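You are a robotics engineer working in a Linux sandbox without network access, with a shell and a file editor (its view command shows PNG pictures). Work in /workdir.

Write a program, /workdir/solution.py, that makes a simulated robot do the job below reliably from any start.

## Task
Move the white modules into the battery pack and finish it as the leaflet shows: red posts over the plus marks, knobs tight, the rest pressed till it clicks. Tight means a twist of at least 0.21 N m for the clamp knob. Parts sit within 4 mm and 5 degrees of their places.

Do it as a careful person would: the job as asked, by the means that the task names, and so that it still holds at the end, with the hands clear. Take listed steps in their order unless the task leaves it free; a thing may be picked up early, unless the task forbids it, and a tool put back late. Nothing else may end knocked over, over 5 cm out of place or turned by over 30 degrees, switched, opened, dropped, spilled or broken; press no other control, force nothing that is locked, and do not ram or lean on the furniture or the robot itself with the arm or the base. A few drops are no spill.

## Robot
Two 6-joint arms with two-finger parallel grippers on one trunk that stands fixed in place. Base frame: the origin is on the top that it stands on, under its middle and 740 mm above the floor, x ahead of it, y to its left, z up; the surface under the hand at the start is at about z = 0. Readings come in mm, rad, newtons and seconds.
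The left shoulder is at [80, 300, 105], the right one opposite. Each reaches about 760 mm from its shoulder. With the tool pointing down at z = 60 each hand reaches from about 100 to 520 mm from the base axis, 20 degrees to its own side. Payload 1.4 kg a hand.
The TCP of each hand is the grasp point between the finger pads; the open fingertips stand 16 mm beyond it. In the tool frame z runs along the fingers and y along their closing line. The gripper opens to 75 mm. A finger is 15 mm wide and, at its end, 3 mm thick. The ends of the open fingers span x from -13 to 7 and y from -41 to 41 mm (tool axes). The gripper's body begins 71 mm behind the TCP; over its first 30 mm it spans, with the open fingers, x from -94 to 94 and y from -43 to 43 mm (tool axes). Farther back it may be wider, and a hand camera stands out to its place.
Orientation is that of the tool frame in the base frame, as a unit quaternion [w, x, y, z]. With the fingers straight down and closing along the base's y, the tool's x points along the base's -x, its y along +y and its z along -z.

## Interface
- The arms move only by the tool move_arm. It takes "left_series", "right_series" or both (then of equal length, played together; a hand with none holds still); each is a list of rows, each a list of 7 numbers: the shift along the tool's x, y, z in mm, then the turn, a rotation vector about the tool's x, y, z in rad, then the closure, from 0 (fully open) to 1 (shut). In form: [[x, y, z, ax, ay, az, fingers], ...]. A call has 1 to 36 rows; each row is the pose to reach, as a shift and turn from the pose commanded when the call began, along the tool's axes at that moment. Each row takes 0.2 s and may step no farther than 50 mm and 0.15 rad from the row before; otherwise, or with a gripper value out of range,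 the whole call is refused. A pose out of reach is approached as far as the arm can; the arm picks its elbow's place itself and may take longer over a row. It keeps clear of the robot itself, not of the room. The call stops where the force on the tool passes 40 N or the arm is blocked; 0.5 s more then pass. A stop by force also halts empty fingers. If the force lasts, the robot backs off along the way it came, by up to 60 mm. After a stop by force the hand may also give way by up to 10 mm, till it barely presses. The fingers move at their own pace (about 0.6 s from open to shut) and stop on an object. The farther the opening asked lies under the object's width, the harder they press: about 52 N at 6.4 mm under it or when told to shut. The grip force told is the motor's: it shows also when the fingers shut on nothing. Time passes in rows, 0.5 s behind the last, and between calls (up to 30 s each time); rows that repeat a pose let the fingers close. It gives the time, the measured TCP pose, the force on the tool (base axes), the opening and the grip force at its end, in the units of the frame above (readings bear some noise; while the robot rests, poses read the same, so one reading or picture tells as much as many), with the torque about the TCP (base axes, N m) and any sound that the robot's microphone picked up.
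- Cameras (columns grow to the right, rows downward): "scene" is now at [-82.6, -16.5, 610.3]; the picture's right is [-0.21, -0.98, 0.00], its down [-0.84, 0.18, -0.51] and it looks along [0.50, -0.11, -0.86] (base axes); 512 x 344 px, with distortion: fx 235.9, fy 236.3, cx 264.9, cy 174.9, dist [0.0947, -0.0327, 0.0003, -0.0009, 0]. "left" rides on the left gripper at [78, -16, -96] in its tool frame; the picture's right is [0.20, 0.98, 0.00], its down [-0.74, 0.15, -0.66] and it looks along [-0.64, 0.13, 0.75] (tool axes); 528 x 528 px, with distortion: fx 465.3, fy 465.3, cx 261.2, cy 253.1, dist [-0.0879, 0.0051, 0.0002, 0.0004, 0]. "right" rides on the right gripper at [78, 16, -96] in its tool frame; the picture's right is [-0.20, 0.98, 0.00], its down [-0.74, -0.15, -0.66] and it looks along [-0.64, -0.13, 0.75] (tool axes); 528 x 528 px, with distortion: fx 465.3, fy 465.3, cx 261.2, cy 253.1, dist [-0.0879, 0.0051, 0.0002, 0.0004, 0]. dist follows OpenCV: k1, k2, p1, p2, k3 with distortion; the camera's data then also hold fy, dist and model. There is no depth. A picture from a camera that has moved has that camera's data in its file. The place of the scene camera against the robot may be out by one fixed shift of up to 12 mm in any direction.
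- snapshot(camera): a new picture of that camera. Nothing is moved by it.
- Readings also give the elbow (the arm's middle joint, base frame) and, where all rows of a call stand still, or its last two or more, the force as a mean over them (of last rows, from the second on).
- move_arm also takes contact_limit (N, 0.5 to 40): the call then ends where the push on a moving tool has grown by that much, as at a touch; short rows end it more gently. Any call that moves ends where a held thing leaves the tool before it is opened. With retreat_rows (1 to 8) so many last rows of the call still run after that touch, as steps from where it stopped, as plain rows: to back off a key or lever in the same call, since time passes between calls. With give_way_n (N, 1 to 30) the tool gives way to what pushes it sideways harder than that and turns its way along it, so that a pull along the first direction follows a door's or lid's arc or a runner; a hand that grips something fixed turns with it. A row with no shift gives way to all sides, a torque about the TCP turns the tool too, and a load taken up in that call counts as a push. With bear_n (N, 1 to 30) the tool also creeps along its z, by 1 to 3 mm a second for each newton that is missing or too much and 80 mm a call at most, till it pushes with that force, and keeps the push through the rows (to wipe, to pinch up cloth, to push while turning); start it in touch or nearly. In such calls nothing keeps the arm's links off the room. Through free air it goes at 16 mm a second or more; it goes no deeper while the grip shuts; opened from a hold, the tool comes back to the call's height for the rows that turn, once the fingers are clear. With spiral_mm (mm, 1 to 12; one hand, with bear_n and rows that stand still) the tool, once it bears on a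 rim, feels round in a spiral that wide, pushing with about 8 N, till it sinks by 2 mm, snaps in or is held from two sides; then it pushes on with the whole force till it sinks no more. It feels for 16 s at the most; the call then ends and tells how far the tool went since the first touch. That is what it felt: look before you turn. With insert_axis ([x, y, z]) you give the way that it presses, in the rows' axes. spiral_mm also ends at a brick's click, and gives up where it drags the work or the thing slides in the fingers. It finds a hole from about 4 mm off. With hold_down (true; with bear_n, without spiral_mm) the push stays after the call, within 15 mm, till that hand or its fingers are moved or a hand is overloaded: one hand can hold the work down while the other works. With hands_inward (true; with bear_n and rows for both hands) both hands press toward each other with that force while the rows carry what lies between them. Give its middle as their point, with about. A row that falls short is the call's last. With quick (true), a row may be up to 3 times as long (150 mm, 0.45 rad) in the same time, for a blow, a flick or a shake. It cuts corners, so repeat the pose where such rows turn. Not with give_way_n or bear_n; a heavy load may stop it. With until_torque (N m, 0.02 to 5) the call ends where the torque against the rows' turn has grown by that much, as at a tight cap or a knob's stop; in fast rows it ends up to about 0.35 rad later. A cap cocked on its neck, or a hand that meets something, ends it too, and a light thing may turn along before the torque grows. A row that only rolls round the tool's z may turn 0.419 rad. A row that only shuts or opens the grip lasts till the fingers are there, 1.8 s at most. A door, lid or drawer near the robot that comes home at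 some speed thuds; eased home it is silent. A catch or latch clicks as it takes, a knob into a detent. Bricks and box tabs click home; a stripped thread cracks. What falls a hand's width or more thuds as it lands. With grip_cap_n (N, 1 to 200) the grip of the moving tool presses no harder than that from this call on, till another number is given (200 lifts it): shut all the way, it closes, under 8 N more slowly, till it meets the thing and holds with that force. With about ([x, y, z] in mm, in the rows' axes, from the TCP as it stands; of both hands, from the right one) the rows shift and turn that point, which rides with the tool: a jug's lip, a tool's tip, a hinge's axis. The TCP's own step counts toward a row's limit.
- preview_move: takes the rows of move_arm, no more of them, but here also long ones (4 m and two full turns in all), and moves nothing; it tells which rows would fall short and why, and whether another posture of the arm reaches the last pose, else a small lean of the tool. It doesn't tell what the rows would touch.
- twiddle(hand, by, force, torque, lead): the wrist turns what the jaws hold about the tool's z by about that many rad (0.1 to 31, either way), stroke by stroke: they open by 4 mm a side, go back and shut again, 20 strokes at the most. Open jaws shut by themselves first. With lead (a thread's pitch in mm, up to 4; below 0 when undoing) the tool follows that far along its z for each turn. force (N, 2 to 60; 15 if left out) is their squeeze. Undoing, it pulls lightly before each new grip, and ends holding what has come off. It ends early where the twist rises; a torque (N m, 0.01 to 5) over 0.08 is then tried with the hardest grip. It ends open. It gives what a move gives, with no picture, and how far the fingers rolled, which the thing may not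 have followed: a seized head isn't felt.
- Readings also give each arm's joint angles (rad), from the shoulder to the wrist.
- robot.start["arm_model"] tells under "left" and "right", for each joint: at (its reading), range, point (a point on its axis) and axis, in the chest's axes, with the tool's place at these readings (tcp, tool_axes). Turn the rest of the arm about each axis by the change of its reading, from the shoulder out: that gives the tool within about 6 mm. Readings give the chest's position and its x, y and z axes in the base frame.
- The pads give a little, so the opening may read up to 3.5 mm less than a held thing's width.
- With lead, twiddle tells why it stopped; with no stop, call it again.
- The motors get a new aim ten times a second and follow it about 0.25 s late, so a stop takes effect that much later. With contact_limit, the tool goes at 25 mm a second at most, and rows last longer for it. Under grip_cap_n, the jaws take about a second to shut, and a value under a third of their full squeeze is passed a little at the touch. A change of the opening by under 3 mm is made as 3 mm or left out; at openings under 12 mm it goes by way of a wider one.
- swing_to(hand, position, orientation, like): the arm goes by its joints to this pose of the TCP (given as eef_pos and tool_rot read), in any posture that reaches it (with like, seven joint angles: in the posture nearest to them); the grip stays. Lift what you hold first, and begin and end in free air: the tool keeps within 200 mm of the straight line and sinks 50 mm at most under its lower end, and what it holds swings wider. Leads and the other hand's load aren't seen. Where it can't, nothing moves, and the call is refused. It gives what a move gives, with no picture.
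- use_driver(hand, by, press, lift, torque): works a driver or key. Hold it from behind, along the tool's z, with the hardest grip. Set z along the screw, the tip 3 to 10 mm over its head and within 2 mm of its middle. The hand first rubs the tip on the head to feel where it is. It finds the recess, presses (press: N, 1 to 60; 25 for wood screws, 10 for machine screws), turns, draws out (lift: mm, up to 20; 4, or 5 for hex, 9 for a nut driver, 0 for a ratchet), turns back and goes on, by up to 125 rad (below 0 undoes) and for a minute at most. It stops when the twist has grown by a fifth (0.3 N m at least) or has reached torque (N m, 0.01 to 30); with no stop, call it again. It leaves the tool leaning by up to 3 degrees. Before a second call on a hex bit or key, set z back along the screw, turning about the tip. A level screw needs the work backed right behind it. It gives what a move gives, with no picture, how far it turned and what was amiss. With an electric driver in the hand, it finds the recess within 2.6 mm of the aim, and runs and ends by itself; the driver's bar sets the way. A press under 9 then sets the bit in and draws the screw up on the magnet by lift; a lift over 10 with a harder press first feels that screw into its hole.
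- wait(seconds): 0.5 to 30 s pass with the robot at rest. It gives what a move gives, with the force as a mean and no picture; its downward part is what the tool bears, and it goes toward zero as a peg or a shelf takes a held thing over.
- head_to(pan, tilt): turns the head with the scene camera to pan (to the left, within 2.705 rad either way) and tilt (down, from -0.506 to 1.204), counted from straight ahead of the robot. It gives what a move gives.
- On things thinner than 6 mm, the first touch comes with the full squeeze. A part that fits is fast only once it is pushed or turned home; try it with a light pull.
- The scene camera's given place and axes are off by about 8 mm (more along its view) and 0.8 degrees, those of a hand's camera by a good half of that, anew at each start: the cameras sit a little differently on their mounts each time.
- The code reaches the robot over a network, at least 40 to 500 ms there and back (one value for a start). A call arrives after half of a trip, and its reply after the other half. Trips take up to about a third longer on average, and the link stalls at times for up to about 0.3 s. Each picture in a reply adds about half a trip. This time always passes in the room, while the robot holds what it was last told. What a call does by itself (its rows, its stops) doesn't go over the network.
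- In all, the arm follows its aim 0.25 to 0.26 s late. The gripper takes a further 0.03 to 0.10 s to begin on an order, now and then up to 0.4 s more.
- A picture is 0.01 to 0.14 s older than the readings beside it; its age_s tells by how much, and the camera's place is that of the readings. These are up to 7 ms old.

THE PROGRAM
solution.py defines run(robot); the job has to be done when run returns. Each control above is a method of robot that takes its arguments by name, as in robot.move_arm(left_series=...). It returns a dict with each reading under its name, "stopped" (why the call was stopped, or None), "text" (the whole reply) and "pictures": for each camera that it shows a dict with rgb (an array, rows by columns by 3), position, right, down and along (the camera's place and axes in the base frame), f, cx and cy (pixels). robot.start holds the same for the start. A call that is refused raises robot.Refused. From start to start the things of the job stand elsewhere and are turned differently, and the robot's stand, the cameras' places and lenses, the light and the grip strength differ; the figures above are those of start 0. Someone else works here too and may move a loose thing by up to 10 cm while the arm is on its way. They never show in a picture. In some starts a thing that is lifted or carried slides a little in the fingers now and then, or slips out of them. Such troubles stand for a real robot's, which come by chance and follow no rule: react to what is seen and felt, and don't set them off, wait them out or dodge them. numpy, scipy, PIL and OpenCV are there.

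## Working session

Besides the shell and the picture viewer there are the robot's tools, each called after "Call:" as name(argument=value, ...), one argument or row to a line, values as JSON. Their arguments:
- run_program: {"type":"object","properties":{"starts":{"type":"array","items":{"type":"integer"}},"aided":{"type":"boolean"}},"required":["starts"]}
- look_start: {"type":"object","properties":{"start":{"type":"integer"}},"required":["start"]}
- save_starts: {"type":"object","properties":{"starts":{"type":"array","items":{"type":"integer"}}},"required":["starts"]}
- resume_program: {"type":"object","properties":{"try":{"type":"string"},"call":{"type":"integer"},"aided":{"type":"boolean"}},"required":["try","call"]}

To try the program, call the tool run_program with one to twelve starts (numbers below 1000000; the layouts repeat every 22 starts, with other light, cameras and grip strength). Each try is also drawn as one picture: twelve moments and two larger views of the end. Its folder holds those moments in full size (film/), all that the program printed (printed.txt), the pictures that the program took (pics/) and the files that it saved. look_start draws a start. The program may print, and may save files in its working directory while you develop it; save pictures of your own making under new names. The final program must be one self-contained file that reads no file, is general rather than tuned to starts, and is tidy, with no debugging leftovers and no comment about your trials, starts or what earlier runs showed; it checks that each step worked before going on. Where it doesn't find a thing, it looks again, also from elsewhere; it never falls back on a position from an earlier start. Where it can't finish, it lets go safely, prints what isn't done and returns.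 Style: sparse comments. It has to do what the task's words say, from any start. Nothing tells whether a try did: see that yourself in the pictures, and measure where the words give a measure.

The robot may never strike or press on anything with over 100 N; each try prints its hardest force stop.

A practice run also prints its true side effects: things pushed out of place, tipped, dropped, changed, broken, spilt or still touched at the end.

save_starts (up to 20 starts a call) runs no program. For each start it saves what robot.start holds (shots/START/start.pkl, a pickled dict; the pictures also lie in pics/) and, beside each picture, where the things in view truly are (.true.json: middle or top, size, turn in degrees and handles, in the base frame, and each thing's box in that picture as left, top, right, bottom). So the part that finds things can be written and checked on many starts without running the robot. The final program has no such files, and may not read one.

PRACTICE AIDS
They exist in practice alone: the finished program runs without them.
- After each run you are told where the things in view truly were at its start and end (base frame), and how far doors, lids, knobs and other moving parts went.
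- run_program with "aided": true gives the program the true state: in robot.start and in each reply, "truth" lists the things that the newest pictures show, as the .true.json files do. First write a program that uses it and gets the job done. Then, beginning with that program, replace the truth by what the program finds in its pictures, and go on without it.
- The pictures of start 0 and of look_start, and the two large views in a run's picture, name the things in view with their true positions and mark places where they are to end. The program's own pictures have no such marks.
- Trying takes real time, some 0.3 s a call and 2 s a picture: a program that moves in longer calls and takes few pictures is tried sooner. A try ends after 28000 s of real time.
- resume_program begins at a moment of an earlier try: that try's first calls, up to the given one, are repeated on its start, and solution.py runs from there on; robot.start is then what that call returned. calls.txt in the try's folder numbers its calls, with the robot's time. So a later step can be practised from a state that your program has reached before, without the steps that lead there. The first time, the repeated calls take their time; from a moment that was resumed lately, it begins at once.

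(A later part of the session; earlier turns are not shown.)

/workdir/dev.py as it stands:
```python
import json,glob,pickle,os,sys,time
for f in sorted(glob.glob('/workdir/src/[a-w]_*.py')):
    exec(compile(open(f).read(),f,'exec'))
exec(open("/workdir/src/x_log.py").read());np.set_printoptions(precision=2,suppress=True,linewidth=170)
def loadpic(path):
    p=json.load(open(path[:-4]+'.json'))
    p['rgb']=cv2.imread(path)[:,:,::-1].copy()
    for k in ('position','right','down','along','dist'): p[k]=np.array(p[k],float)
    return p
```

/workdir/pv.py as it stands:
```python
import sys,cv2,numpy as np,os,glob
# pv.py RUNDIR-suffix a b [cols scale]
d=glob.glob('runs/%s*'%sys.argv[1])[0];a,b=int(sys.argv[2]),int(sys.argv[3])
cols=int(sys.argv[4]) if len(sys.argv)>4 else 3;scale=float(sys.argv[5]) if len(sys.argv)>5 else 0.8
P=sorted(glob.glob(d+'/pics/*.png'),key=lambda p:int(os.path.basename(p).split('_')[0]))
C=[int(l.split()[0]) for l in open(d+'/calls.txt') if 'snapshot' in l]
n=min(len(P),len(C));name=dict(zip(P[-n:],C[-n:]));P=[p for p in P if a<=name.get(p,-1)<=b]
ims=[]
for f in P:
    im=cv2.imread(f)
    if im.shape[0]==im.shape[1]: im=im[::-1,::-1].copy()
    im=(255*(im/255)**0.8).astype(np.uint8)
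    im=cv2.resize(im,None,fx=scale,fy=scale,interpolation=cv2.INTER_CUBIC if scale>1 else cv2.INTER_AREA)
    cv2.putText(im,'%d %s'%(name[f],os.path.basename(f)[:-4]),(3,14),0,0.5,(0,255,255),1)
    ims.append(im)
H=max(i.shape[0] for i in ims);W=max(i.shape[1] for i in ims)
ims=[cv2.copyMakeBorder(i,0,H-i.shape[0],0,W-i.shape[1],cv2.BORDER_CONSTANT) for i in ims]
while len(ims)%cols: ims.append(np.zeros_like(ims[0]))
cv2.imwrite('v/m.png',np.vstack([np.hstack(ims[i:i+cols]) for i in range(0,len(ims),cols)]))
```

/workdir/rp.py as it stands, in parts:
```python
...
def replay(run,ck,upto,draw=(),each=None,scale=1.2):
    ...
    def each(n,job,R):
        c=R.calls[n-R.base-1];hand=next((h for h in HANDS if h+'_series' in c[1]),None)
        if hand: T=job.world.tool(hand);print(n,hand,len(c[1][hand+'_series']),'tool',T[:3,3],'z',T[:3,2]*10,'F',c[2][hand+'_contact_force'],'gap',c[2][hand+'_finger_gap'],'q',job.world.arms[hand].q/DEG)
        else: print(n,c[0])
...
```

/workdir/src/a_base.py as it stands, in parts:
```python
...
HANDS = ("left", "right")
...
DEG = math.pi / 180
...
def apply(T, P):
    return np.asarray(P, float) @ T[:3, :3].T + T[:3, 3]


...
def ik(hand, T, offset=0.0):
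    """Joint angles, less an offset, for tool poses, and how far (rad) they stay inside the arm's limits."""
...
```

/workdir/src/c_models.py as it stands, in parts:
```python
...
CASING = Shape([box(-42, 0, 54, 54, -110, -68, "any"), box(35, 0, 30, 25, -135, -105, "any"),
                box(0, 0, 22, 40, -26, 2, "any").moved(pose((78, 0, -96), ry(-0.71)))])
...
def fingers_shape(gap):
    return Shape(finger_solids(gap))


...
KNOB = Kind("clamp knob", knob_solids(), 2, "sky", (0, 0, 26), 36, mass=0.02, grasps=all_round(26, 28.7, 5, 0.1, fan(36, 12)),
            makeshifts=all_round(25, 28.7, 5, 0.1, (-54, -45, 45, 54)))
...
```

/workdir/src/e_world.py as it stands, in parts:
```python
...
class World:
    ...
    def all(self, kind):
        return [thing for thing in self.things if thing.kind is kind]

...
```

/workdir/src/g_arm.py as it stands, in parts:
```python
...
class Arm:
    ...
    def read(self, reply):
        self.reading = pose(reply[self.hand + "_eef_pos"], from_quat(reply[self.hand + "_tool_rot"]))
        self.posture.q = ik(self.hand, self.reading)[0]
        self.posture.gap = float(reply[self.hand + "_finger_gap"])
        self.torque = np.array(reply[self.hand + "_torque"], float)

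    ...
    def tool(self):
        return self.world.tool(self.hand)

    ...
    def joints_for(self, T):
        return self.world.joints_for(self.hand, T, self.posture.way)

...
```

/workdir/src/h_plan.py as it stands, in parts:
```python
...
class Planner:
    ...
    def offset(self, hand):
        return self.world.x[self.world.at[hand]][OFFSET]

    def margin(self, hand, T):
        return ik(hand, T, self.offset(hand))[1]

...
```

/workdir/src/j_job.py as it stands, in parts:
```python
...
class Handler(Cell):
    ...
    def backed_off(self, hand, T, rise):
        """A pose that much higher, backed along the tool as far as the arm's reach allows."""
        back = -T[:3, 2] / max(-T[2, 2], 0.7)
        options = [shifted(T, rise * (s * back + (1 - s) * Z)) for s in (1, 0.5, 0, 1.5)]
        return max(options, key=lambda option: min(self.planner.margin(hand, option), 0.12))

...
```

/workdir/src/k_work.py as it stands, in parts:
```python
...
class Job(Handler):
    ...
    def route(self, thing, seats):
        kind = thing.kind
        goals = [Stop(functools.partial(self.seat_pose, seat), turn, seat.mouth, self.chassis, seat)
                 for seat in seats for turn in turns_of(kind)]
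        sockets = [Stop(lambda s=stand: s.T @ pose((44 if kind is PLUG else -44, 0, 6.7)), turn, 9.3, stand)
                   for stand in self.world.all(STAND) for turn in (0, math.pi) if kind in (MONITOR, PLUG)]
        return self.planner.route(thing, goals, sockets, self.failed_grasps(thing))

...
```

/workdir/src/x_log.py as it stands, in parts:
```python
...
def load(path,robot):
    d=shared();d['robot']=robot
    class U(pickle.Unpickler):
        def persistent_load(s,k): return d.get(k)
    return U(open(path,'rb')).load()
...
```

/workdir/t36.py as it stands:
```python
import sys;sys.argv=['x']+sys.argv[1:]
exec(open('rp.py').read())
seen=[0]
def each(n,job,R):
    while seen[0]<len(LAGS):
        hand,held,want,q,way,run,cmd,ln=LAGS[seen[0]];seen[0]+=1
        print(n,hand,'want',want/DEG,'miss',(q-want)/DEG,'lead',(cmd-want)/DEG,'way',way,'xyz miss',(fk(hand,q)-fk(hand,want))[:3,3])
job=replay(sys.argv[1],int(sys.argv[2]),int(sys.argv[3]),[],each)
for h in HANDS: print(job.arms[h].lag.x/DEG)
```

```bash
cd /workdir && export OMP_NUM_THREADS=1 OPENBLAS_NUM_THREADS=1 && grep -v -e '---' -e ' stroke ' -e ' press 8 ' runs/029_start36/dbg.txt | cut -c1-190 | awk '($1>36 && $1<200) || ($1>278 && $1<420) || ($1>690 && $1<800)'; echo; grep -v -e '---' -e ' stroke ' -e ' press 8 ' runs/029_start24/dbg.txt | cut -c1-190 | awk '$1>670'
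```

```text
38 search ['module', 'plug stand'] [300. 640.   0.]
40 search ['module', 'plug stand'] [300. 590.   0.]
40 costs [0.1, 0.0, 0.0]
40 pick module left lean 0 gap 70 [297.9 589.3  -0.1] 
47 at grasp [0.3 0.3 -1.6 | -0.4 -0.1 0.1] gap 49.8 50
49 put module [-33.   0.  10.] lean 1 [359.  315.5   9.8]
57 over [0.4 0.4 19.6 | 0.2 -0.1 -0.0] down [-0.7 -2.4 0.3 | -0.2 0.1 -0.0] []
62 costs [0.4, 0.3]
62 pick module left lean 0 gap 70 [155.8 600.1   0.1] 
69 at grasp [0.4 -0.2 0.8 | 0.1 0.1 0.1] gap 49.8 50
71 put module [-99.   0.  10.] lean 0 [356.5 381.7   9.6]
72 STOPPED stopped in row 7 (left hand): the held thing left the tool
73 TROUBLE the left arm was stopped: stopped in row 7 (left hand): the held thing left the tool; the commanded pose is now the measured one
76 search ['module'] [300. 590.   0.]
76 costs [0.4, 0.3]
76 pick module left lean 0 gap 70 [156.3 603.7  -0. ] 
83 at grasp [0.3 0.7 0.2 | -0.0 0.1 -0.0] gap 49.8 50
85 put module [-99.   0.  10.] lean 0 [356.5 381.7   9.6]
91 over [0.1 0.5 20.9 | 0.0 0.0 0.0] down [-0.6 2.2 -0.2 | -0.1 -0.1 0.0] []
96 costs [0.4]
96 pick module left lean 10 gap 70 [431.  508.7   0.3] 
104 at grasp [0.6 -0.8 -0.1 | 0.0 0.0 0.2] gap 49.8 50
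106 put module [33.  0. 10.] lean 10 [361.2 249.8   9.9]
115 over [0.1 -0.5 19.9 | -0.2 -0.0 -0.1] down [-0.2 0.2 -0.4 | -0.2 0.1 0.1] []
120 pick module left lean 35 gap 75 [639.5 542.9   0.1] MAKESHIFT [  0.  -20.   38.7] 34
128 at grasp [0.3 0.9 -0.4 | -0.1 -0.1 0.1] gap 52.8 50
132 TROUBLE the module is not where it was
133 costs [9.0]
133 pick module left lean 50 gap 64 [569.7 543.8  -0.2] MAKESHIFT [ 0.  0. 43.] 8
143 at grasp [0.2 0.1 0.1 | 0.0 -0.0 0.1] gap 50.8 50
145 put module None lean 49 [340. 550.   0.]
148 load 4.0 0.64 4.6 [-0.1 0.3 0.4 | 1.4 0.0 1.2]
151 over [-0.5 -3.0 3.0 | -0.2 0.1 0.1] down [-0.9 2.4 1.2 | 1.0 -0.1 0.1] []
154 costs [0.2]
154 pick module left lean 0 gap 70 [342.6 549.5   0. ] 
162 at grasp [0.7 0.7 -0.6 | -0.1 0.2 0.1] gap 49.8 50
164 put module [99.  0. 10.] lean 0 [363.5 183.8  10.2]
172 over [0.2 0.4 20.0 | 0.0 -0.3 -0.2] down [-0.1 -0.9 -0.3 | 0.4 0.2 0.2] []
177 costs [3.3, 2.9, 1.6, 0.9, 0.6]
177 pick cooling spacer left lean 20 gap 33 [396.2   1.6   5.9] 
181 TROUBLE the cooling spacer is not where it was
184 search ['cooling spacer'] [380.  30.   0.]
184 costs [3.3, 2.8, 1.6, 0.8, 0.5]
184 pick cooling spacer left lean 20 gap 33 [395.1   2.4   6. ] 
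188 TROUBLE the cooling spacer is not where it was
191 search ['cooling spacer'] [380.  30.   0.]
191 costs [3.3, 2.8, 1.6, 0.8, 0.5]
191 pick cooling spacer left lean 20 gap 33 [395.2   2.3   6. ] 
199 at grasp [-0.1 -0.5 -1.1 | 0.0 0.1 0.0] gap 12.6 13.4
279 seen [-2.1 -0.7 -0.3 | -0.2 2.1 -1.9]
279 costs [3.5]
280 pick cooling spacer right lean 10 gap 33 [ 398.3 -174.2    6. ] 
288 at grasp [-0.0 0.6 0.5 | 0.0 0.1 0.0] gap 12.6 13.4
290 put cooling spacer None lean 10 [170.  70.   0.]
291 STOPPED stopped in row 24 (right hand): the held thing left the tool
292 TROUBLE the right arm was stopped: stopped in row 24 (right hand): the held thing left the tool; the commanded pose is now the measured one
297 search ['cooling spacer'] [170.  80.   0.]
297 costs [0.4]
297 pick cooling spacer left lean 10 gap 33 [178.3  92.9  -0.1] 
306 at grasp [0.7 -0.6 -2.2 | 0.2 0.1 0.1] gap 12.4 13.4
308 put cooling spacer [132.   0.  10.] lean 10 [364.9 151.1  10. ]
318 over [-0.9 -0.3 60.4 | 0.0 0.1 0.0] down [1.3 0.4 -1.3 | 0.2 -0.5 0.1] []
323 NOT SEEN SEATED
325 seen [0.4 -0.8 -0.6 | -0.2 -0.1 -1.2]
325 costs [0.6]
325 pick clamp frame left lean 16 gap 74 [499.5 273.1  13.7] 
327 TROUBLE the clamp frame is not where it was
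330 search ['clamp frame'] [510. 270.   0.]
330 costs [0.6]
330 pick clamp frame left lean 16 gap 74 [499.1 272.7  13.9] 
332 TROUBLE the clamp frame is not where it was
335 search ['clamp frame'] [510. 270.   0.]
335 costs [0.6]
335 pick clamp frame left lean 16 gap 74 [499.1 272.7  13.9] 
343 at grasp [-0.6 -0.5 -0.0 | 0.2 -0.2 -0.1] gap 53.6 54
345 put clamp frame [ 0.  0. 68.] lean 16 [359.8 283.   67.8]
351 helper [-3.7 0.1 0.1 | -0.2 0.2 0.1]
353 over [-0.1 -0.2 19.1 | 0.0 0.1 0.1] down [0.0 0.4 -0.8 | 0.4 -0.3 -0.1] []
359 costs [1.3, 3.4]
359 pick clamp knob left lean 0 gap 49 [ 223.3 -168.9    0. ] 
367 at grasp [1.1 -0.1 -1.6 | 0.1 0.1 0.3] gap 28.8 28.7
369 put clamp knob [-160.     0.    82.3] lean 0 [353.9 442.7  81.9]
377 over [-0.6 0.4 4.0 | 0.1 0.1 -0.1] down [-0.3 -0.5 0.3 | -0.1 0.1 0.1] []
379 thread -216.5089460550545 rise 0.3554589448520744
383 costs [3.6]
384 pick clamp knob right lean 0 gap 49 [ 385.1 -276.6    0.1] 
391 at grasp [-0.8 -0.2 -0.4 | -0.1 -0.2 0.0] gap 27.8 28.7
393 put clamp knob None lean 1 [170.  70.   0.]
398 over [0.8 -1.7 4.7 | -0.6 -0.3 -0.2] down [-2.0 -1.2 -0.8 | -0.4 0.2 0.2] []
401 costs [0.6]
403 pick clamp knob left lean 0 gap 49 [170.1  67.6   0. ] 
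412 at grasp [-0.1 -0.5 -0.3 | 0.1 -0.1 -0.1] gap 27.8 28.7
414 put clamp knob [160.    0.   82.3] lean 0 [366.1 122.8  82.4]
695 over [-0.5 -0.3 14.9 | 0.1 0.0 0.0] down [0.2 0.6 1.1 | 0.2 0.1 0.3] []
696 KEYS {'heard': 'snap'}
700 costs [11.6]
700 pick cell monitor left lean 40 gap 75 [463.7 810.6   9.8] MAKESHIFT [ 0. -4. 41.] 0
707 at grasp [0.8 0.0 0.2 | 0.1 -0.2 0.1] gap 55.0 56.4
709 load 0.3 0.39 1.7 [-0.5 -1.0 -2.3 | 1.5 -2.0 0.9]
709 put cell monitor None lean 52 [290.  30.   0.]
715 over [-1.4 -0.5 2.8 | 0.1 0.5 0.1] down [-0.2 3.4 2.9 | 1.2 0.5 -0.3] []
718 costs [0.0]
718 pick cell monitor left lean 0 gap 42 [292.8  31.8   0. ] 
726 at grasp [-0.4 0.5 0.8 | -0.1 0.1 0.0] gap 21.2 21.8
728 put cell monitor [-75. -94.  12.] lean 1 [263.2 354.   11.3]
734 over [0.5 -0.6 12.1 | -0.4 0.2 0.1] down [0.4 -0.3 1.4 | -0.1 -0.1 0.3] []
736 press 12 [262.3 353.2  61.9] []
737 KEYS {'heard': 'snap'}
737 press 16 [262.1 353.5  60.3] ['snap']
741 costs [7.3]
741 pick service plug left lean 23 gap 49 [460.8 685.   11.1] 
749 at grasp [0.1 0.7 -0.6 | 0.2 -0.3 0.2] gap 41.2 42.1
751 load 8.0 0.65 3.4 [3.7 0.3 14.0 | -0.4 -4.6 0.0]
751 put service plug None lean 20 [256.9  -0.   12.9]
757 over [-0.2 -3.6 0.4 | 0.1 0.1 -0.2] down [0.9 1.5 0.4 | 0.3 0.1 -0.4] []
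760 costs [2.8]
762 pick service plug right lean 48 gap 62 [256.4   0.9  12.9] 
763 KEYS {'right hand out of reach, approached as far as the arm can': "row 33 (row 33: the arm would meet the robot's body; short by 5.0 mm and 0.017 rad)"}
765 KEYS {'right hand out of reach, approached as far as the arm can': "row 1 (row 1: the arm would meet the robot's body; short by 36.0 mm and 0.087 rad)"}
767 TROUBLE the right arm is held up
768 costs [4.7]
768 pick service plug right lean 42 gap 62 [256.4   0.9  12.9] 
776 at grasp [0.4 -0.3 0.5 | 0.2 -0.2 -0.0] gap 41.2 42.1
778 load 0.3 0.49 2.5 [1.4 -0.2 0.4 | 0.1 1.0 0.2]
778 put service plug [ 75. -94.  12.] lean 47 [269.  204.3  11.6]
780 KEYS {'right hand out of reach, approached as far as the arm can': 'row 20 (row 20: the arm would meet the other arm; short by 31.0 mm and 0.07 rad)'}
782 TROUBLE the right arm is held up
783 put service plug [ 75. -94.  12.] lean 47 [269.  204.3  11.6]
784 KEYS {'right hand out of reach, approached as far as the arm can': 'row 28 (row 28: the arm would meet the other arm; short by 25.0 mm and 0.052 rad)'}
786 TROUBLE the right arm is held up
787 put service plug None lean 43 [173.4  23.3  12.9]
792 over [-0.7 -6.9 -1.5 | -0.3 0.1 0.0] down [1.4 2.0 2.3 | 0.4 -0.2 -0.1] []
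795 costs [4.7]
795 pick service plug right lean 42 gap 62 [171.1  22.   12.9] 

675 over [1.1 1.3 6.3 | 0.0 -0.2 0.1] down [-2.6 0.2 -1.4 | -0.0 0.7 0.2] []
678 costs [0.1]
680 pick black cap left lean 12 gap 40 [148.5  -2.1   0. ] 
688 at grasp [0.1 0.2 -0.3 | -0.1 0.0 -0.4] gap 18.7 20
690 put black cap [-99.  -43.   70.3] lean 12 [312. 381.  70.]
697 over [-0.0 -0.0 15.1 | 0.1 -0.0 -0.1] down [-0.3 -0.3 1.3 | -0.1 0.1 0.2] []
698 KEYS {'heard': 'snap'}
702 costs [8.1]
702 pick cell monitor left lean 42 gap 63 [114.8 717.2  10.3] 
710 at grasp [-0.5 -0.8 -0.1 | 0.1 -0.1 0.1] gap 55.0 56.4
712 load 0.3 0.42 2.7 [-1.4 -0.3 -1.1 | 0.4 -1.8 0.3]
712 put cell monitor None lean 50 [190. -60.   0.]
715 load 4.0 0.46 2.8 [5.8 0.7 6.8 | -0.8 11.0 -0.4]
717 load 0.3 0.39 0.3 [-0.1 0.2 -0.1 | -0.2 -0.2 -0.2]
718 over [0.3 -1.4 4.0 | -0.3 -0.5 -0.1] down [-0.3 2.0 -0.8 | 0.7 -0.2 0.1] []
721 costs [0.1]
721 pick cell monitor left lean 10 gap 42 [188.4 -61.3   0. ] 
723 TROUBLE the cell monitor is not where it was
727 search ['cell monitor'] [190. -60.   0.]
727 costs [8.1]
727 pick cell monitor right lean 42 gap 63 [197.2 -57.7  10.2] 
736 at grasp [0.5 0.6 -0.2 | -0.1 -0.1 -0.3] gap 55.2 56.4
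738 put cell monitor None lean 43 [160.   0.   0.]
743 over [0.4 0.5 5.7 | -0.8 0.3 -0.1] down [-0.5 -0.0 -1.6 | -0.2 0.1 -0.3] []
746 costs [0.0]
748 pick cell monitor left lean 0 gap 42 [159.7  -0.4   0. ] 
756 at grasp [-0.3 -0.6 1.4 | 0.3 0.2 0.2] gap 21.1 21.8
758 put cell monitor [-75. -94.  12.] lean 0 [260.6 355.5  11.7]
766 over [0.4 -0.2 13.1 | -0.1 -0.2 -0.1] down [-0.9 -0.5 0.9 | -0.3 0.2 -0.0] []
768 KEYS {'heard': 'snap'}
768 press 12 [259.7 356.3  60.7] ['snap']
772 costs [6.9]
772 pick service plug left lean 1 gap 56 [151.5 491.8  14.1] 
779 at grasp [0.8 -0.1 0.1 | 0.1 0.1 0.2] gap 41.0 42.1
781 put service plug None lean 7 [256.9  -0.   12.9]
786 over [0.4 -4.0 0.9 | 0.2 -0.2 -0.2] down [0.3 2.0 -0.3 | -0.0 -0.1 -0.0] []
789 costs [3.0]
791 pick service plug right lean 48 gap 62 [257.1   0.3  12.9] 
792 KEYS {'right hand out of reach, approached as far as the arm can': "row 34 (row 34: the arm would meet the robot's body; short by 6.0 mm and 0.017 rad)"}
794 KEYS {'right hand out of reach, approached as far as the arm can': "row 1 (row 1: the arm would meet the robot's body; short by 13.0 mm and 0.035 rad)"}
804 at grasp [0.2 -0.8 1.2 | 0.3 0.0 -0.1] gap 41.0 42.1
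806 put service plug [ 75. -94.  12.] lean 41 [263.4 205.7  11.9]
808 KEYS {'right hand out of reach, approached as far as the arm can': 'row 19 (row 19: the arm would meet the other arm; short by 4.0 mm and 0.017 rad)'}
810 TROUBLE the right arm is held up
811 put service plug None lean 41 [160.   0.   0.]
814 load 0.3 0.46 3.1 [-0.1 -0.2 -0.5 | 0.2 -0.8 0.0]
817 over [-0.6 0.2 4.4 | -0.5 0.7 0.1] down [-1.3 -0.2 -3.0 | 0.2 0.4 -0.1] []
820 costs [0.0]
822 pick service plug left lean 0 gap 37 [159.6  -1.3   0. ] 
830 at grasp [-0.4 -0.4 1.4 | 0.5 0.3 0.0] gap 15.1 16.8
832 put service plug [ 75. -94.  12.] lean 1 [263.4 205.7  11.9]
838 over [-0.3 0.2 12.6 | 0.2 -0.0 -0.0] down [-0.1 -1.6 3.5 | -0.5 -0.2 -0.0] []
840 press 12 [262.9 205.4  69.4] []
841 KEYS {'heard': 'snap'}
841 press 16 [262.7 205.7  64.9] ['snap']
```

```bash
cd /workdir && export OMP_NUM_THREADS=1 OPENBLAS_NUM_THREADS=1 && python rp.py 029_start3 377 387 | cut -c1-200; python - <<'E'
exec(open('dev.py').read())
c=pickle.load(open('/workdir/runs/029_start3/log.pkl','rb'))[1]
for n in (380,381,382,383,384,385):
    print(n,c[n-1][0],c[n-1][2]['t'],c[n-1][2]['right_eef_pos'],c[n-1][2]['right_joint angles'],c[n-1][2]['right_contact_force'],c[n-1][2]['right_torque'])
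E
python pv.py 029_start3 376 392
```

```text
380 move_arm 923.5 [589.5, -216.8, 149.9] [0.23, 0.915, 0.0, 0.436, 1.436, 1.55, -1.466] [-7.4, -1.3, -6.1] [-0.01, -0.41, -0.08]
381 move_arm 926.0 [596.4, -215.9, 50.8] [0.23, 1.115, 0.0, 0.428, 1.408, 1.552, -1.466] [-8.6, -1.8, -3.8] [0.09, -0.53, -0.01]
382 move_arm 927.6 [607.2, -213.9, 60.1] [0.229, 1.126, 0.0, 0.377, 1.395, 1.552, -1.466] [-0.8, 0.3, -0.4] [0.05, -0.09, -0.05]
383 move_arm 930.2 [596.9, -216.1, 126.5] [0.229, 0.963, 0.0, 0.438, 1.41, 1.55, -1.464] [7.0, 2.5, 2.3] [-0.02, 0.05, 0.01]
384 move_arm 938.6 [589.5, -232.0, 95.2] [0.042, 1.004, 0.0, 0.475, 1.438, 1.557, 1.501] [-7.7, 0.5, -3.9] [0.04, -0.33, 0.07]
385 move_arm 941.0 [587.4, -229.4, 30.9] [0.045, 1.134, 0.0, 0.466, 1.428, 1.555, 1.503] [-2.2, 0.2, -2.8] [0.01, -0.41, 0.01]Traceback (most recent call last):
  File "/workdir/rp.py", line 44, in <module>
    job=replay(sys.argv[1],int(sys.argv[2]),int(sys.argv[3]),[int(a) for a in sys.argv[4:]],each)
  File "/workdir/rp.py", line 25, in replay
    d=glob.glob('runs/%s*'%run)[0];R=Replay(d,ck,upto);R.last=(0,None);job=load(d+'/ck_%d.pkl'%ck,R);ims=[]
                                                                           ~~~~^^^^^^^^^^^^^^^^^^^^^
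  File "<string>", line 44, in load
FileNotFoundError: [Errno 2] No such file or directory: 'runs/029_start36/ck_377.pkl'
```

View /workdir/v/m.png

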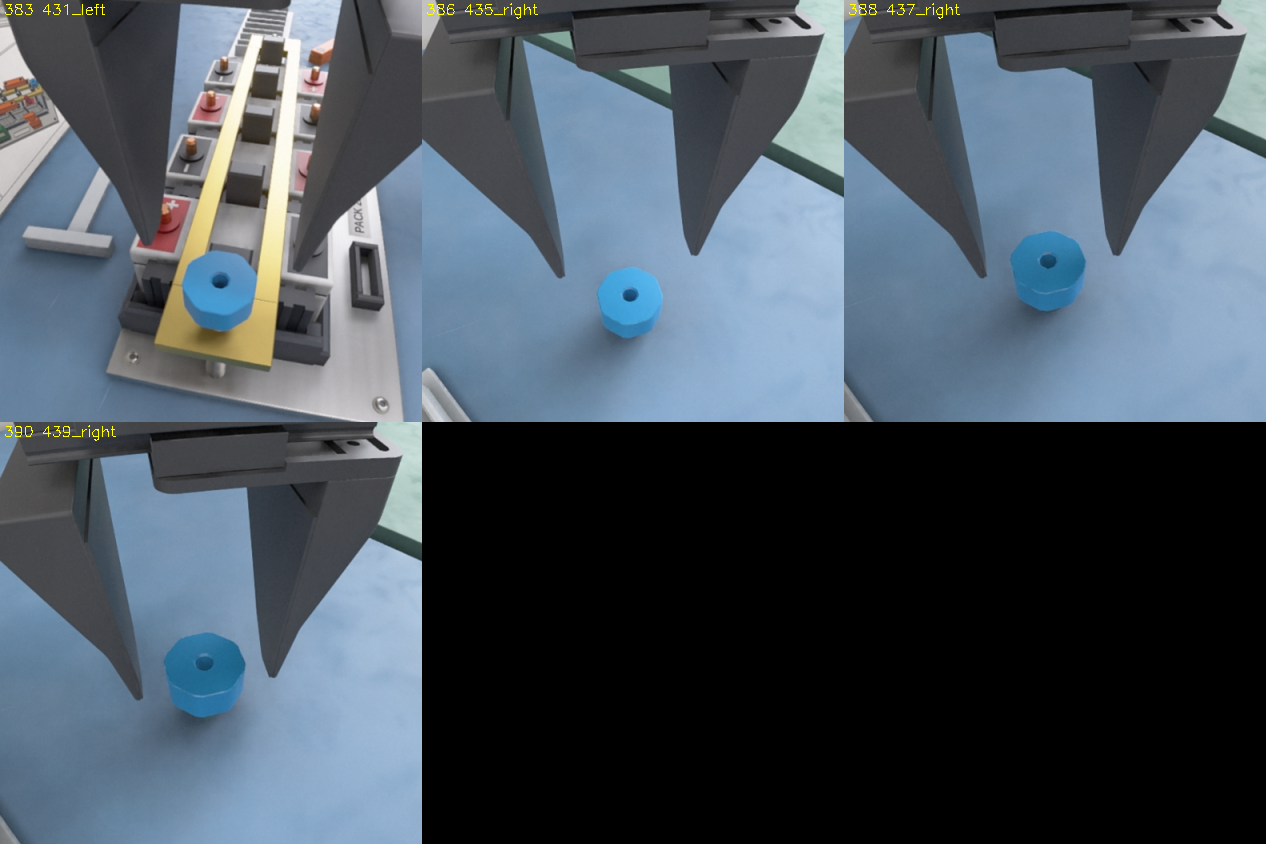

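```bash
cd /workdir && export OMP_NUM_THREADS=1 OPENBLAS_NUM_THREADS=1 && sed -i "s|glob.glob('runs/%s\*'%sys.argv\[1\])\[0\]|'runs/'+sys.argv[1]|" pv.py && sed -i "s|glob.glob('runs/%s\*'%run)\[0\]|'runs/'+run|" rp.py && python t36.py 029_start3 377 387 | cut -c1-250; python - <<'E'
import sys;sys.argv=['x']
exec(open('rp.py').read())
job=load('runs/029_start3/ck_377.pkl',Replay)
k=[t for t in job.world.all(KNOB) if t.loose][0]
r=job.route(k,[s for s in job.steps[3] if not s.thing]);g=r[2];T=k.T@g.entry
print(T,job.planner.offset('right')/DEG)
for rise in (0,12,25,49):
    B=job.backed_off('right',T,rise);print(rise,B[:3,3],job.planner.margin('right',B),ik('right',B)[0]/DEG,job.arms['right'].joints_for(B)/DEG)
E
```

```text
377 costs [1.5]
379 pick clamp knob right lean 0 gap 49 [ 540.3  -227.61    0.07] 
379 left want [77.35 -2.86 57.3  74.48  0.    0.  ] miss [ 0.08 -0.59  0.12 -0.03 -0.37 -0.13] lead [ 0.57 -1.06 -1.41 -1.01 -0.98 -0.83] way [ 1. -1. -1. -1. -1. -1.] xyz miss [-1.99 -2.3   2.6 ]
Trying again: the right arm is held up
382 TROUBLE the right arm is held up
383 costs [1.6]
383 pick clamp knob right lean 0 gap 49 [ 540.3  -227.61    0.07] 
385 right want [ 2.59 64.75 13.76 99.01 -0.83 85.87] miss [  0.     0.67  12.11 -16.7   -0.13   0.19] lead [-0.61  1.45 -1.2   0.81  0.86  0.75] way [-1.  1. -1.  1.  1.  1.] xyz miss [ 35.87   2.05 -54.76]
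Trying again: the clamp knob is not where it was
386 TROUBLE the clamp knob is not where it was
[[ 0.01  0.    0.56  0.   -0.02 -0.01]
 [ 0.01 -0.03  0.39  0.13  0.07 -0.05]
 [-0.22 -0.02  0.99  0.02 -0.01  0.  ]
 [ 0.25 -0.16  1.08 -0.02  0.   -0.  ]
 [ 0.02 -0.35  0.99  0.25  0.06 -0.04]
 [ 0.04  0.02  0.87 -0.    0.03 -0.02]]
[[-0.03  0.    0.5   0.   -0.04  0.02]
 [ 0.37 -0.08  0.64  0.1  -0.1  -0.07]
 [-0.2  -0.02  1.03  0.01 -0.12  0.07]
 [ 0.16 -0.16  0.74  0.04  0.1   0.07]
 [-0.11 -0.14  1.08  0.02  0.01  0.  ]
 [-0.06  0.01  0.81 -0.   -0.05 -0.03]]
[[   0.16   -0.99    0.    540.23]
 [  -0.99   -0.16   -0.   -227.6 ]
 [   0.     -0.     -1.     36.07]
 [   0.      0.      0.      1.  ]] [ 0.37  0.43  0.17  2.43  0.68 -2.24]
0 [ 540.23 -227.6    36.07] 0.12318464908370738 [ 13.77  54.55  45.07  80.28   0.03 -85.57] [ 12.95  54.71  43.71  79.12  -0.99 -83.8 ]
12 [ 540.2  -227.6    48.07] 0.09090833626829845 [ 13.77  55.07  41.37  83.47   0.03 -85.57] [ 12.94  55.39  39.69  82.46  -0.99 -83.8 ]
25 [ 540.16 -227.6    61.07] 0.047524640709126986 [ 13.77  56.12  36.4   87.38   0.03 -85.57] [ 12.93  56.73  34.14  86.66  -0.99 -83.81]
49 [ 540.1  -227.59   85.07] -0.15755887713543615 [ 13.77  62.79  17.71  99.4    0.03 -85.57] [ 12.92  64.23  13.76  99.51  -0.99 -83.83]
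```

```bash
cd /workdir && export OMP_NUM_THREADS=1 OPENBLAS_NUM_THREADS=1 && python rp.py 029_start22 660 667 662 664 666 | cut -c1-200; cp v/m.png v/a.png; python rp.py 029_start36 177 182 179 181 | cut -c1-150; cp v/m.png v/b.png;  python rp.py 029_start36 325 331 327 330 | cut -c1-150; python -c "
import cv2,numpy as np
a=cv2.imread('v/b.png');b=cv2.imread('v/m.png');cv2.imwrite('v/b.png',np.vstack([a,b]))"
```

```text
660 costs [7.9]
660 pick cell monitor left lean 42 gap 75 [99.48 86.75 10.9 ] 
660 left 11 tool [157.89 121.97  59.56] z [-4.94 -2.88 -8.2 ] F [-1.4, 0.1, -0.6] gap 63.2 q [-27.43   6.72 127.44  68.35  29.27 -52.74]
661 left 8 tool [173.76 131.04  67.27] z [-5.78 -3.4  -7.42] F [0.4, 0.3, -0.4] gap 75.0 q [-21.73  14.19 122.24  74.77  32.27 -42.61]
662 snapshot
663 left 7 tool [148.94 118.02  38.45] z [-5.74 -3.61 -7.35] F [0.6, -0.3, 0.0] gap 75.0 q [-26.23  13.75 130.82  63.36  35.67 -47.49]
664 snapshot
665 left 8 tool [140.76 110.79  23.94] z [-5.7  -3.58 -7.39] F [4.7, 4.8, 10.2] gap 74.5 q [-28.75  14.53 133.6   57.9   36.46 -51.56]
Trying again: the fingers do not get round the cell monitor
666 TROUBLE the fingers do not get round the cell monitor
666 snapshot
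667 costs [8.7]
667 pick cell monitor left lean 43 gap 63 [98.2  86.68 10.32] 
667 left 21 tool [146.55 111.94 138.5 ] z [-5.61 -3.68 -7.42] F [0.5, -0.2, -0.4] gap 75.0 q [-27.36   1.52 118.29  86.25  36.17 -50.71]
177 costs [3.3, 2.9, 1.6, 0.9, 0.6]
177 pick cooling spacer left lean 20 gap 33 [396.23   1.58   5.88] 
177 snapshot
178 left 12 tool [373.22   2.1  139.51] z [ 3.48  0.02 -9.37] F [1.2, -0.9, -0.4] gap 33.8 q [-46.22  30.91  60.97  72.87 -14.58 -41.81]
179 snapshot
180 left 6 tool [383.24   1.26 109.78] z [ 3.45  0.08 -9.38] F [-2.1, 2.2, -1.1] gap 33.8 q [-45.27  31.91  66.27  66.61 -14.62 -41.79]
Trying again: the cooling spacer is not where it was
181 TROUBLE the cooling spacer is not where it was
181 snapshot
182 left 8 tool [381.75   1.14 141.95] z [ 3.43  0.09 -9.39] F [-0.5, 0.0, 0.6] gap 33.8 q [-45.34  33.33  56.71  74.9  -14.61 -41.65]
325 costs [0.6]
325 pick clamp frame left lean 16 gap 74 [499.49 273.12  13.71] 
325 snapshot
326 left 27 tool [497.17 284.45  73.04] z [ 0.22 -2.85 -9.58] F [-2.0, 0.3, -0.5] gap 74.4 q [-2.27 36.88 66.32 74.3  16.06 85.58]
Trying again: the clamp frame is not where it was
327 TROUBLE the clamp frame is not where it was
327 snapshot
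328 left 8 tool [493.86 284.61 145.97] z [ 1.17 -2.91 -9.5 ] F [1.6, -0.2, 1.1] gap 74.4 q [-2.25 31.53 58.72 81.51 16.09 85.52]
329 left 19 tool [369.33 258.74 167.08] z [ 2.94 -0.25 -9.56] F [0.3, 1.7, -0.9] gap 74.4 q [-8.92  2.63 92.08 67.64 -1.69 -1.92]
330 search ['clamp frame'] [510. 270.   0.]
330 costs [0.6]
330 pick clamp frame left lean 16 gap 74 [499.15 272.69  13.93] 
330 snapshot
331 left 19 tool [496.77 283.06  74.71] z [ 0.27 -2.85 -9.58] F [0.6, -0.5, -0.6] gap 74.4 q [-2.46 36.52 66.62 73.94 15.86 85.  ]
```

View /workdir/v/a.png

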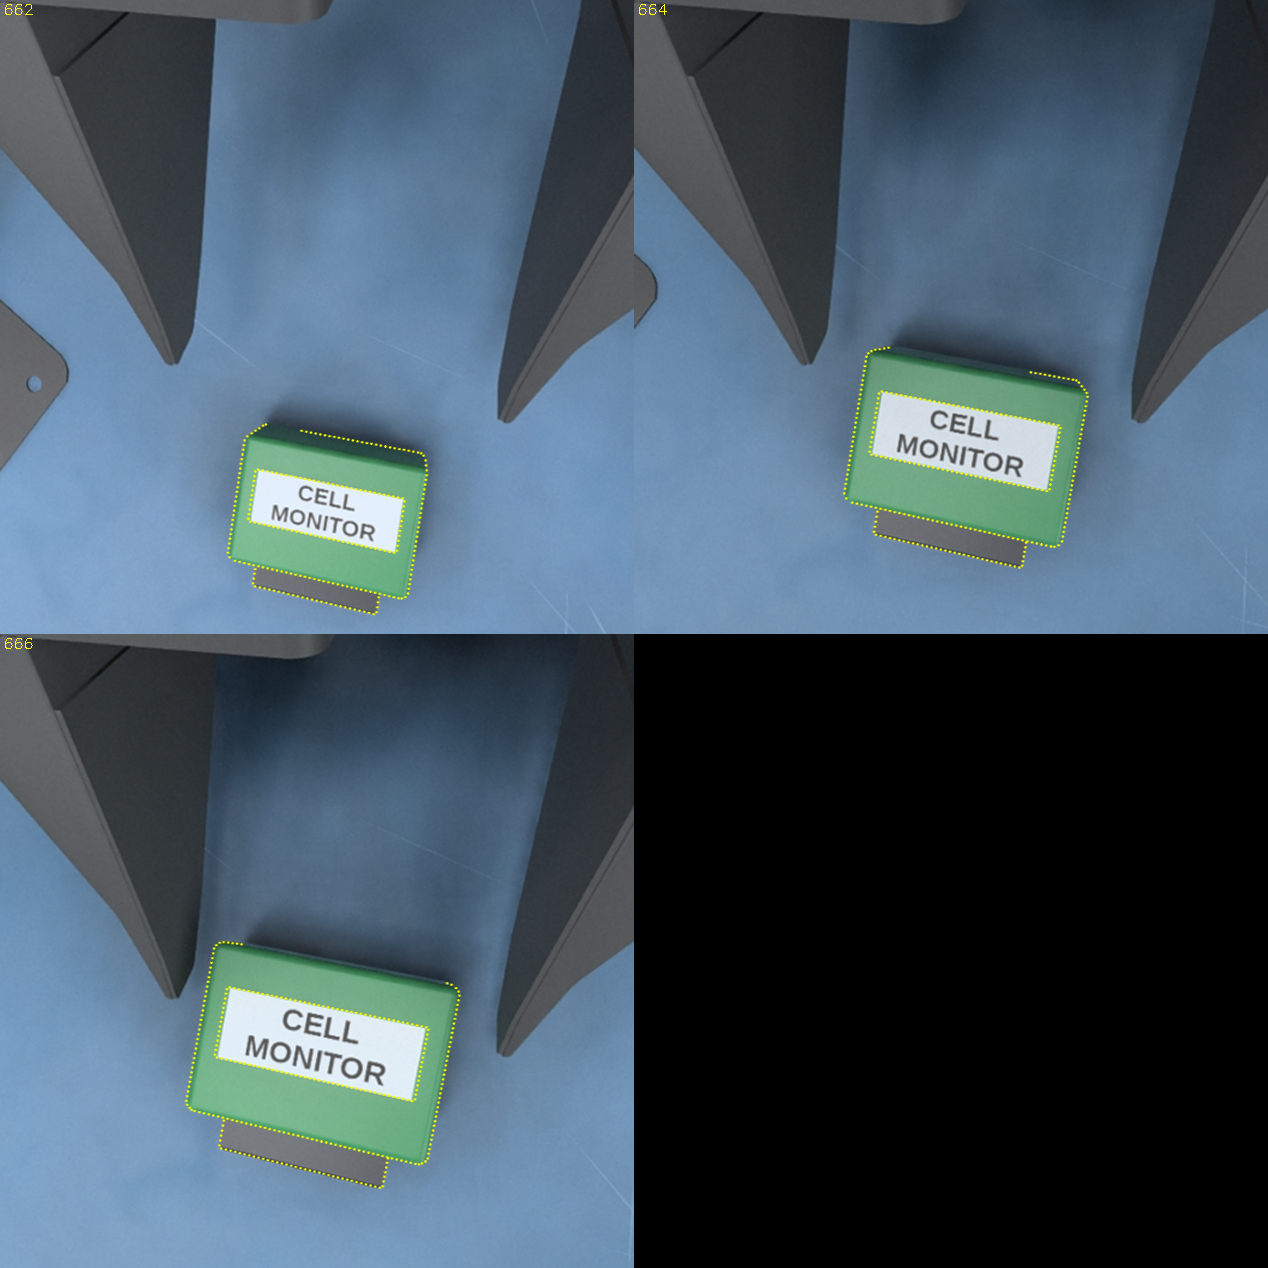

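View /workdir/v/b.png

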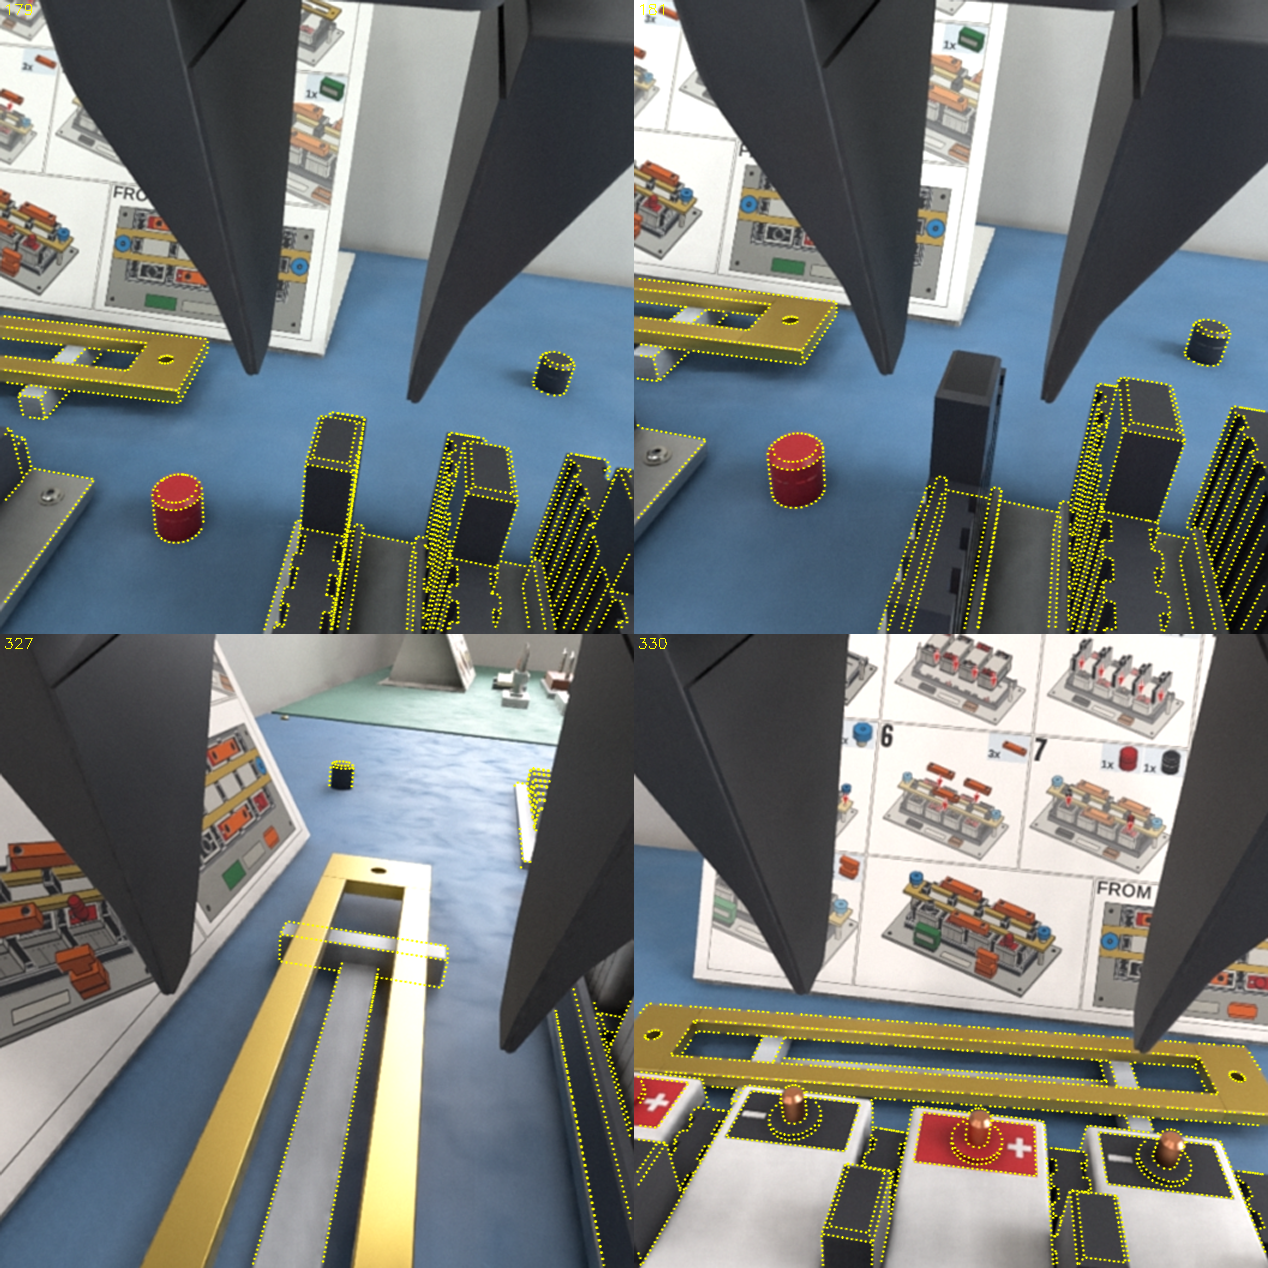

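```bash
cd /workdir && export OMP_NUM_THREADS=1 OPENBLAS_NUM_THREADS=1 && cat > t40.py <<'E'
import sys;sys.argv=['x']
exec(open('rp.py').read())
def go(run,ck,upto):
    def each(n,job,R):
        c=R.calls[n-R.base-1];hand=next((h for h in HANDS if h+'_series' in c[1]),None)
        if hand:
            T=job.world.tool(hand);g=round(c[2][hand+'_finger_gap'])
            f=apply(T,fingers_shape(g).hull);cs=apply(T,CASING.hull)
            if min(f[:,2].min(),cs[:,2].min())<18: print(run,n,hand,'tcp',T[:3,3],'up in tool',T[2,:3],'finger low %.1f'%f[:,2].min(),fingers_shape(g).hull[f[:,2].argmin()],'casing %.1f'%cs[:,2].min(),'F',c[2][hand+'_contact_force'],g)
    replay(run,ck,upto,[],each)
import io,contextlib
for a in [('029_start22',660,666),('029_start22',761,767),('029_start3',714,727),('029_start3',766,775),('029_start36',768,777),('029_start24',789,805),('029_start24',702,720)]:
    go(*a)
E
python t40.py | grep '^029'
```

```text
029_start22 665 left tcp [140.76 110.79  23.94] up in tool [ 0.67  0.   -0.74] finger low 8.2 [ -5.7 -39.9  16. ] casing 9.5 F [4.7, 4.8, 10.2] 74
029_start22 766 left tcp [134.89 113.03  26.55] up in tool [ 0.69  0.   -0.72] finger low 10.9 [ -5.7 -39.9  16. ] casing 8.8 F [4.7, 6.6, 11.0] 74
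029_start3 721 right tcp [ 199.61 -225.16   19.57] up in tool [ 0.65 -0.01 -0.76] finger low 3.5 [-5.7 40.4 16. ] casing 7.9 F [1.4, -3.5, 7.7] 75
029_start3 723 right tcp [ 199.91 -225.57   19.61] up in tool [ 0.65 -0.   -0.76] finger low 3.6 [-5.7 40.4 16. ] casing 8.1 F [1.8, -2.0, 9.4] 75
029_start3 724 right tcp [ 199.25 -225.01   19.79] up in tool [ 0.65  0.   -0.76] finger low 3.9 [ -5.7 -40.4  16. ] casing 8.5 F [0.7, -2.2, 8.3] 75
029_start3 725 right tcp [ 199.15 -224.73   19.98] up in tool [ 0.65  0.   -0.76] finger low 4.1 [ -5.7 -40.4  16. ] casing 8.6 F [1.3, -4.7, 7.0] 75
029_start3 726 right tcp [ 198.82 -223.84   20.05] up in tool [ 0.65  0.   -0.76] finger low 4.2 [ -5.7 -30.4  16. ] casing 8.4 F [0.7, -2.4, 4.0] 55
029_start3 771 left tcp [129.92  82.46  17.71] up in tool [-0.74 -0.   -0.68] finger low 2.4 [ 6.  33.9 16. ] casing 3.3 F [0.3, 0.0, -0.7] 62
029_start3 773 left tcp [130.47  81.58  18.07] up in tool [-0.73 -0.   -0.68] finger low 2.7 [ 6.  33.9 16. ] casing 3.7 F [-0.1, -0.3, -1.8] 62
029_start3 774 left tcp [130.83  81.7   18.04] up in tool [-0.74 -0.   -0.68] finger low 2.7 [ 6.  23.4 16. ] casing 3.4 F [-0.1, -0.4, -1.1] 41
029_start36 773 right tcp [230.36   1.8   18.94] up in tool [-0.67 -0.   -0.75] finger low 3.0 [ 6.  33.9 16. ] casing 16.6 F [-0.7, -0.8, -0.3] 62
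029_start36 775 right tcp [230.48   1.42  19.  ] up in tool [-0.67 -0.01 -0.75] finger low 2.9 [ 6.  33.9 16. ] casing 16.2 F [0.1, 1.7, -0.3] 62
029_start36 776 right tcp [230.32   1.53  18.97] up in tool [-0.67 -0.01 -0.75] finger low 2.9 [ 6.  23.4 16. ] casing 16.2 F [-0.3, 1.1, -0.2] 41
029_start24 799 right tcp [230.24  -1.02  17.52] up in tool [-0.74 -0.01 -0.67] finger low 2.1 [ 6.  33.9 16. ] casing 2.2 F [0.4, 0.2, -0.5] 62
029_start24 801 right tcp [230.81  -1.56  17.44] up in tool [-0.74 -0.01 -0.67] finger low 2.1 [ 6.  33.9 16. ] casing 2.0 F [-0.1, 1.1, -0.5] 62
029_start24 802 right tcp [231.09  -1.57  17.73] up in tool [-0.74 -0.01 -0.67] finger low 2.3 [ 6.  33.9 16. ] casing 2.1 F [-0.3, 1.2, 0.2] 62
029_start24 803 right tcp [230.69  -1.18  17.81] up in tool [-0.74 -0.   -0.67] finger low 2.5 [ 6.  33.9 16. ] casing 2.5 F [0.7, 1.2, -1.0] 62
029_start24 804 right tcp [230.7   -1.3   17.63] up in tool [-0.74 -0.   -0.67] finger low 2.3 [ 6.  23.4 16. ] casing 2.4 F [0.7, 1.1, -0.3] 41
029_start24 708 left tcp [105.49 682.23  18.71] up in tool [-0.67 -0.   -0.75] finger low 2.6 [ 6.  34.9 16. ] casing 16.1 F [0.3, 0.6, 0.2] 64
029_start24 710 left tcp [105.81 682.39  18.71] up in tool [-0.67 -0.   -0.74] finger low 2.7 [ 6.  30.4 16. ] casing 16.0 F [0.0, -1.2, 0.2] 55
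```

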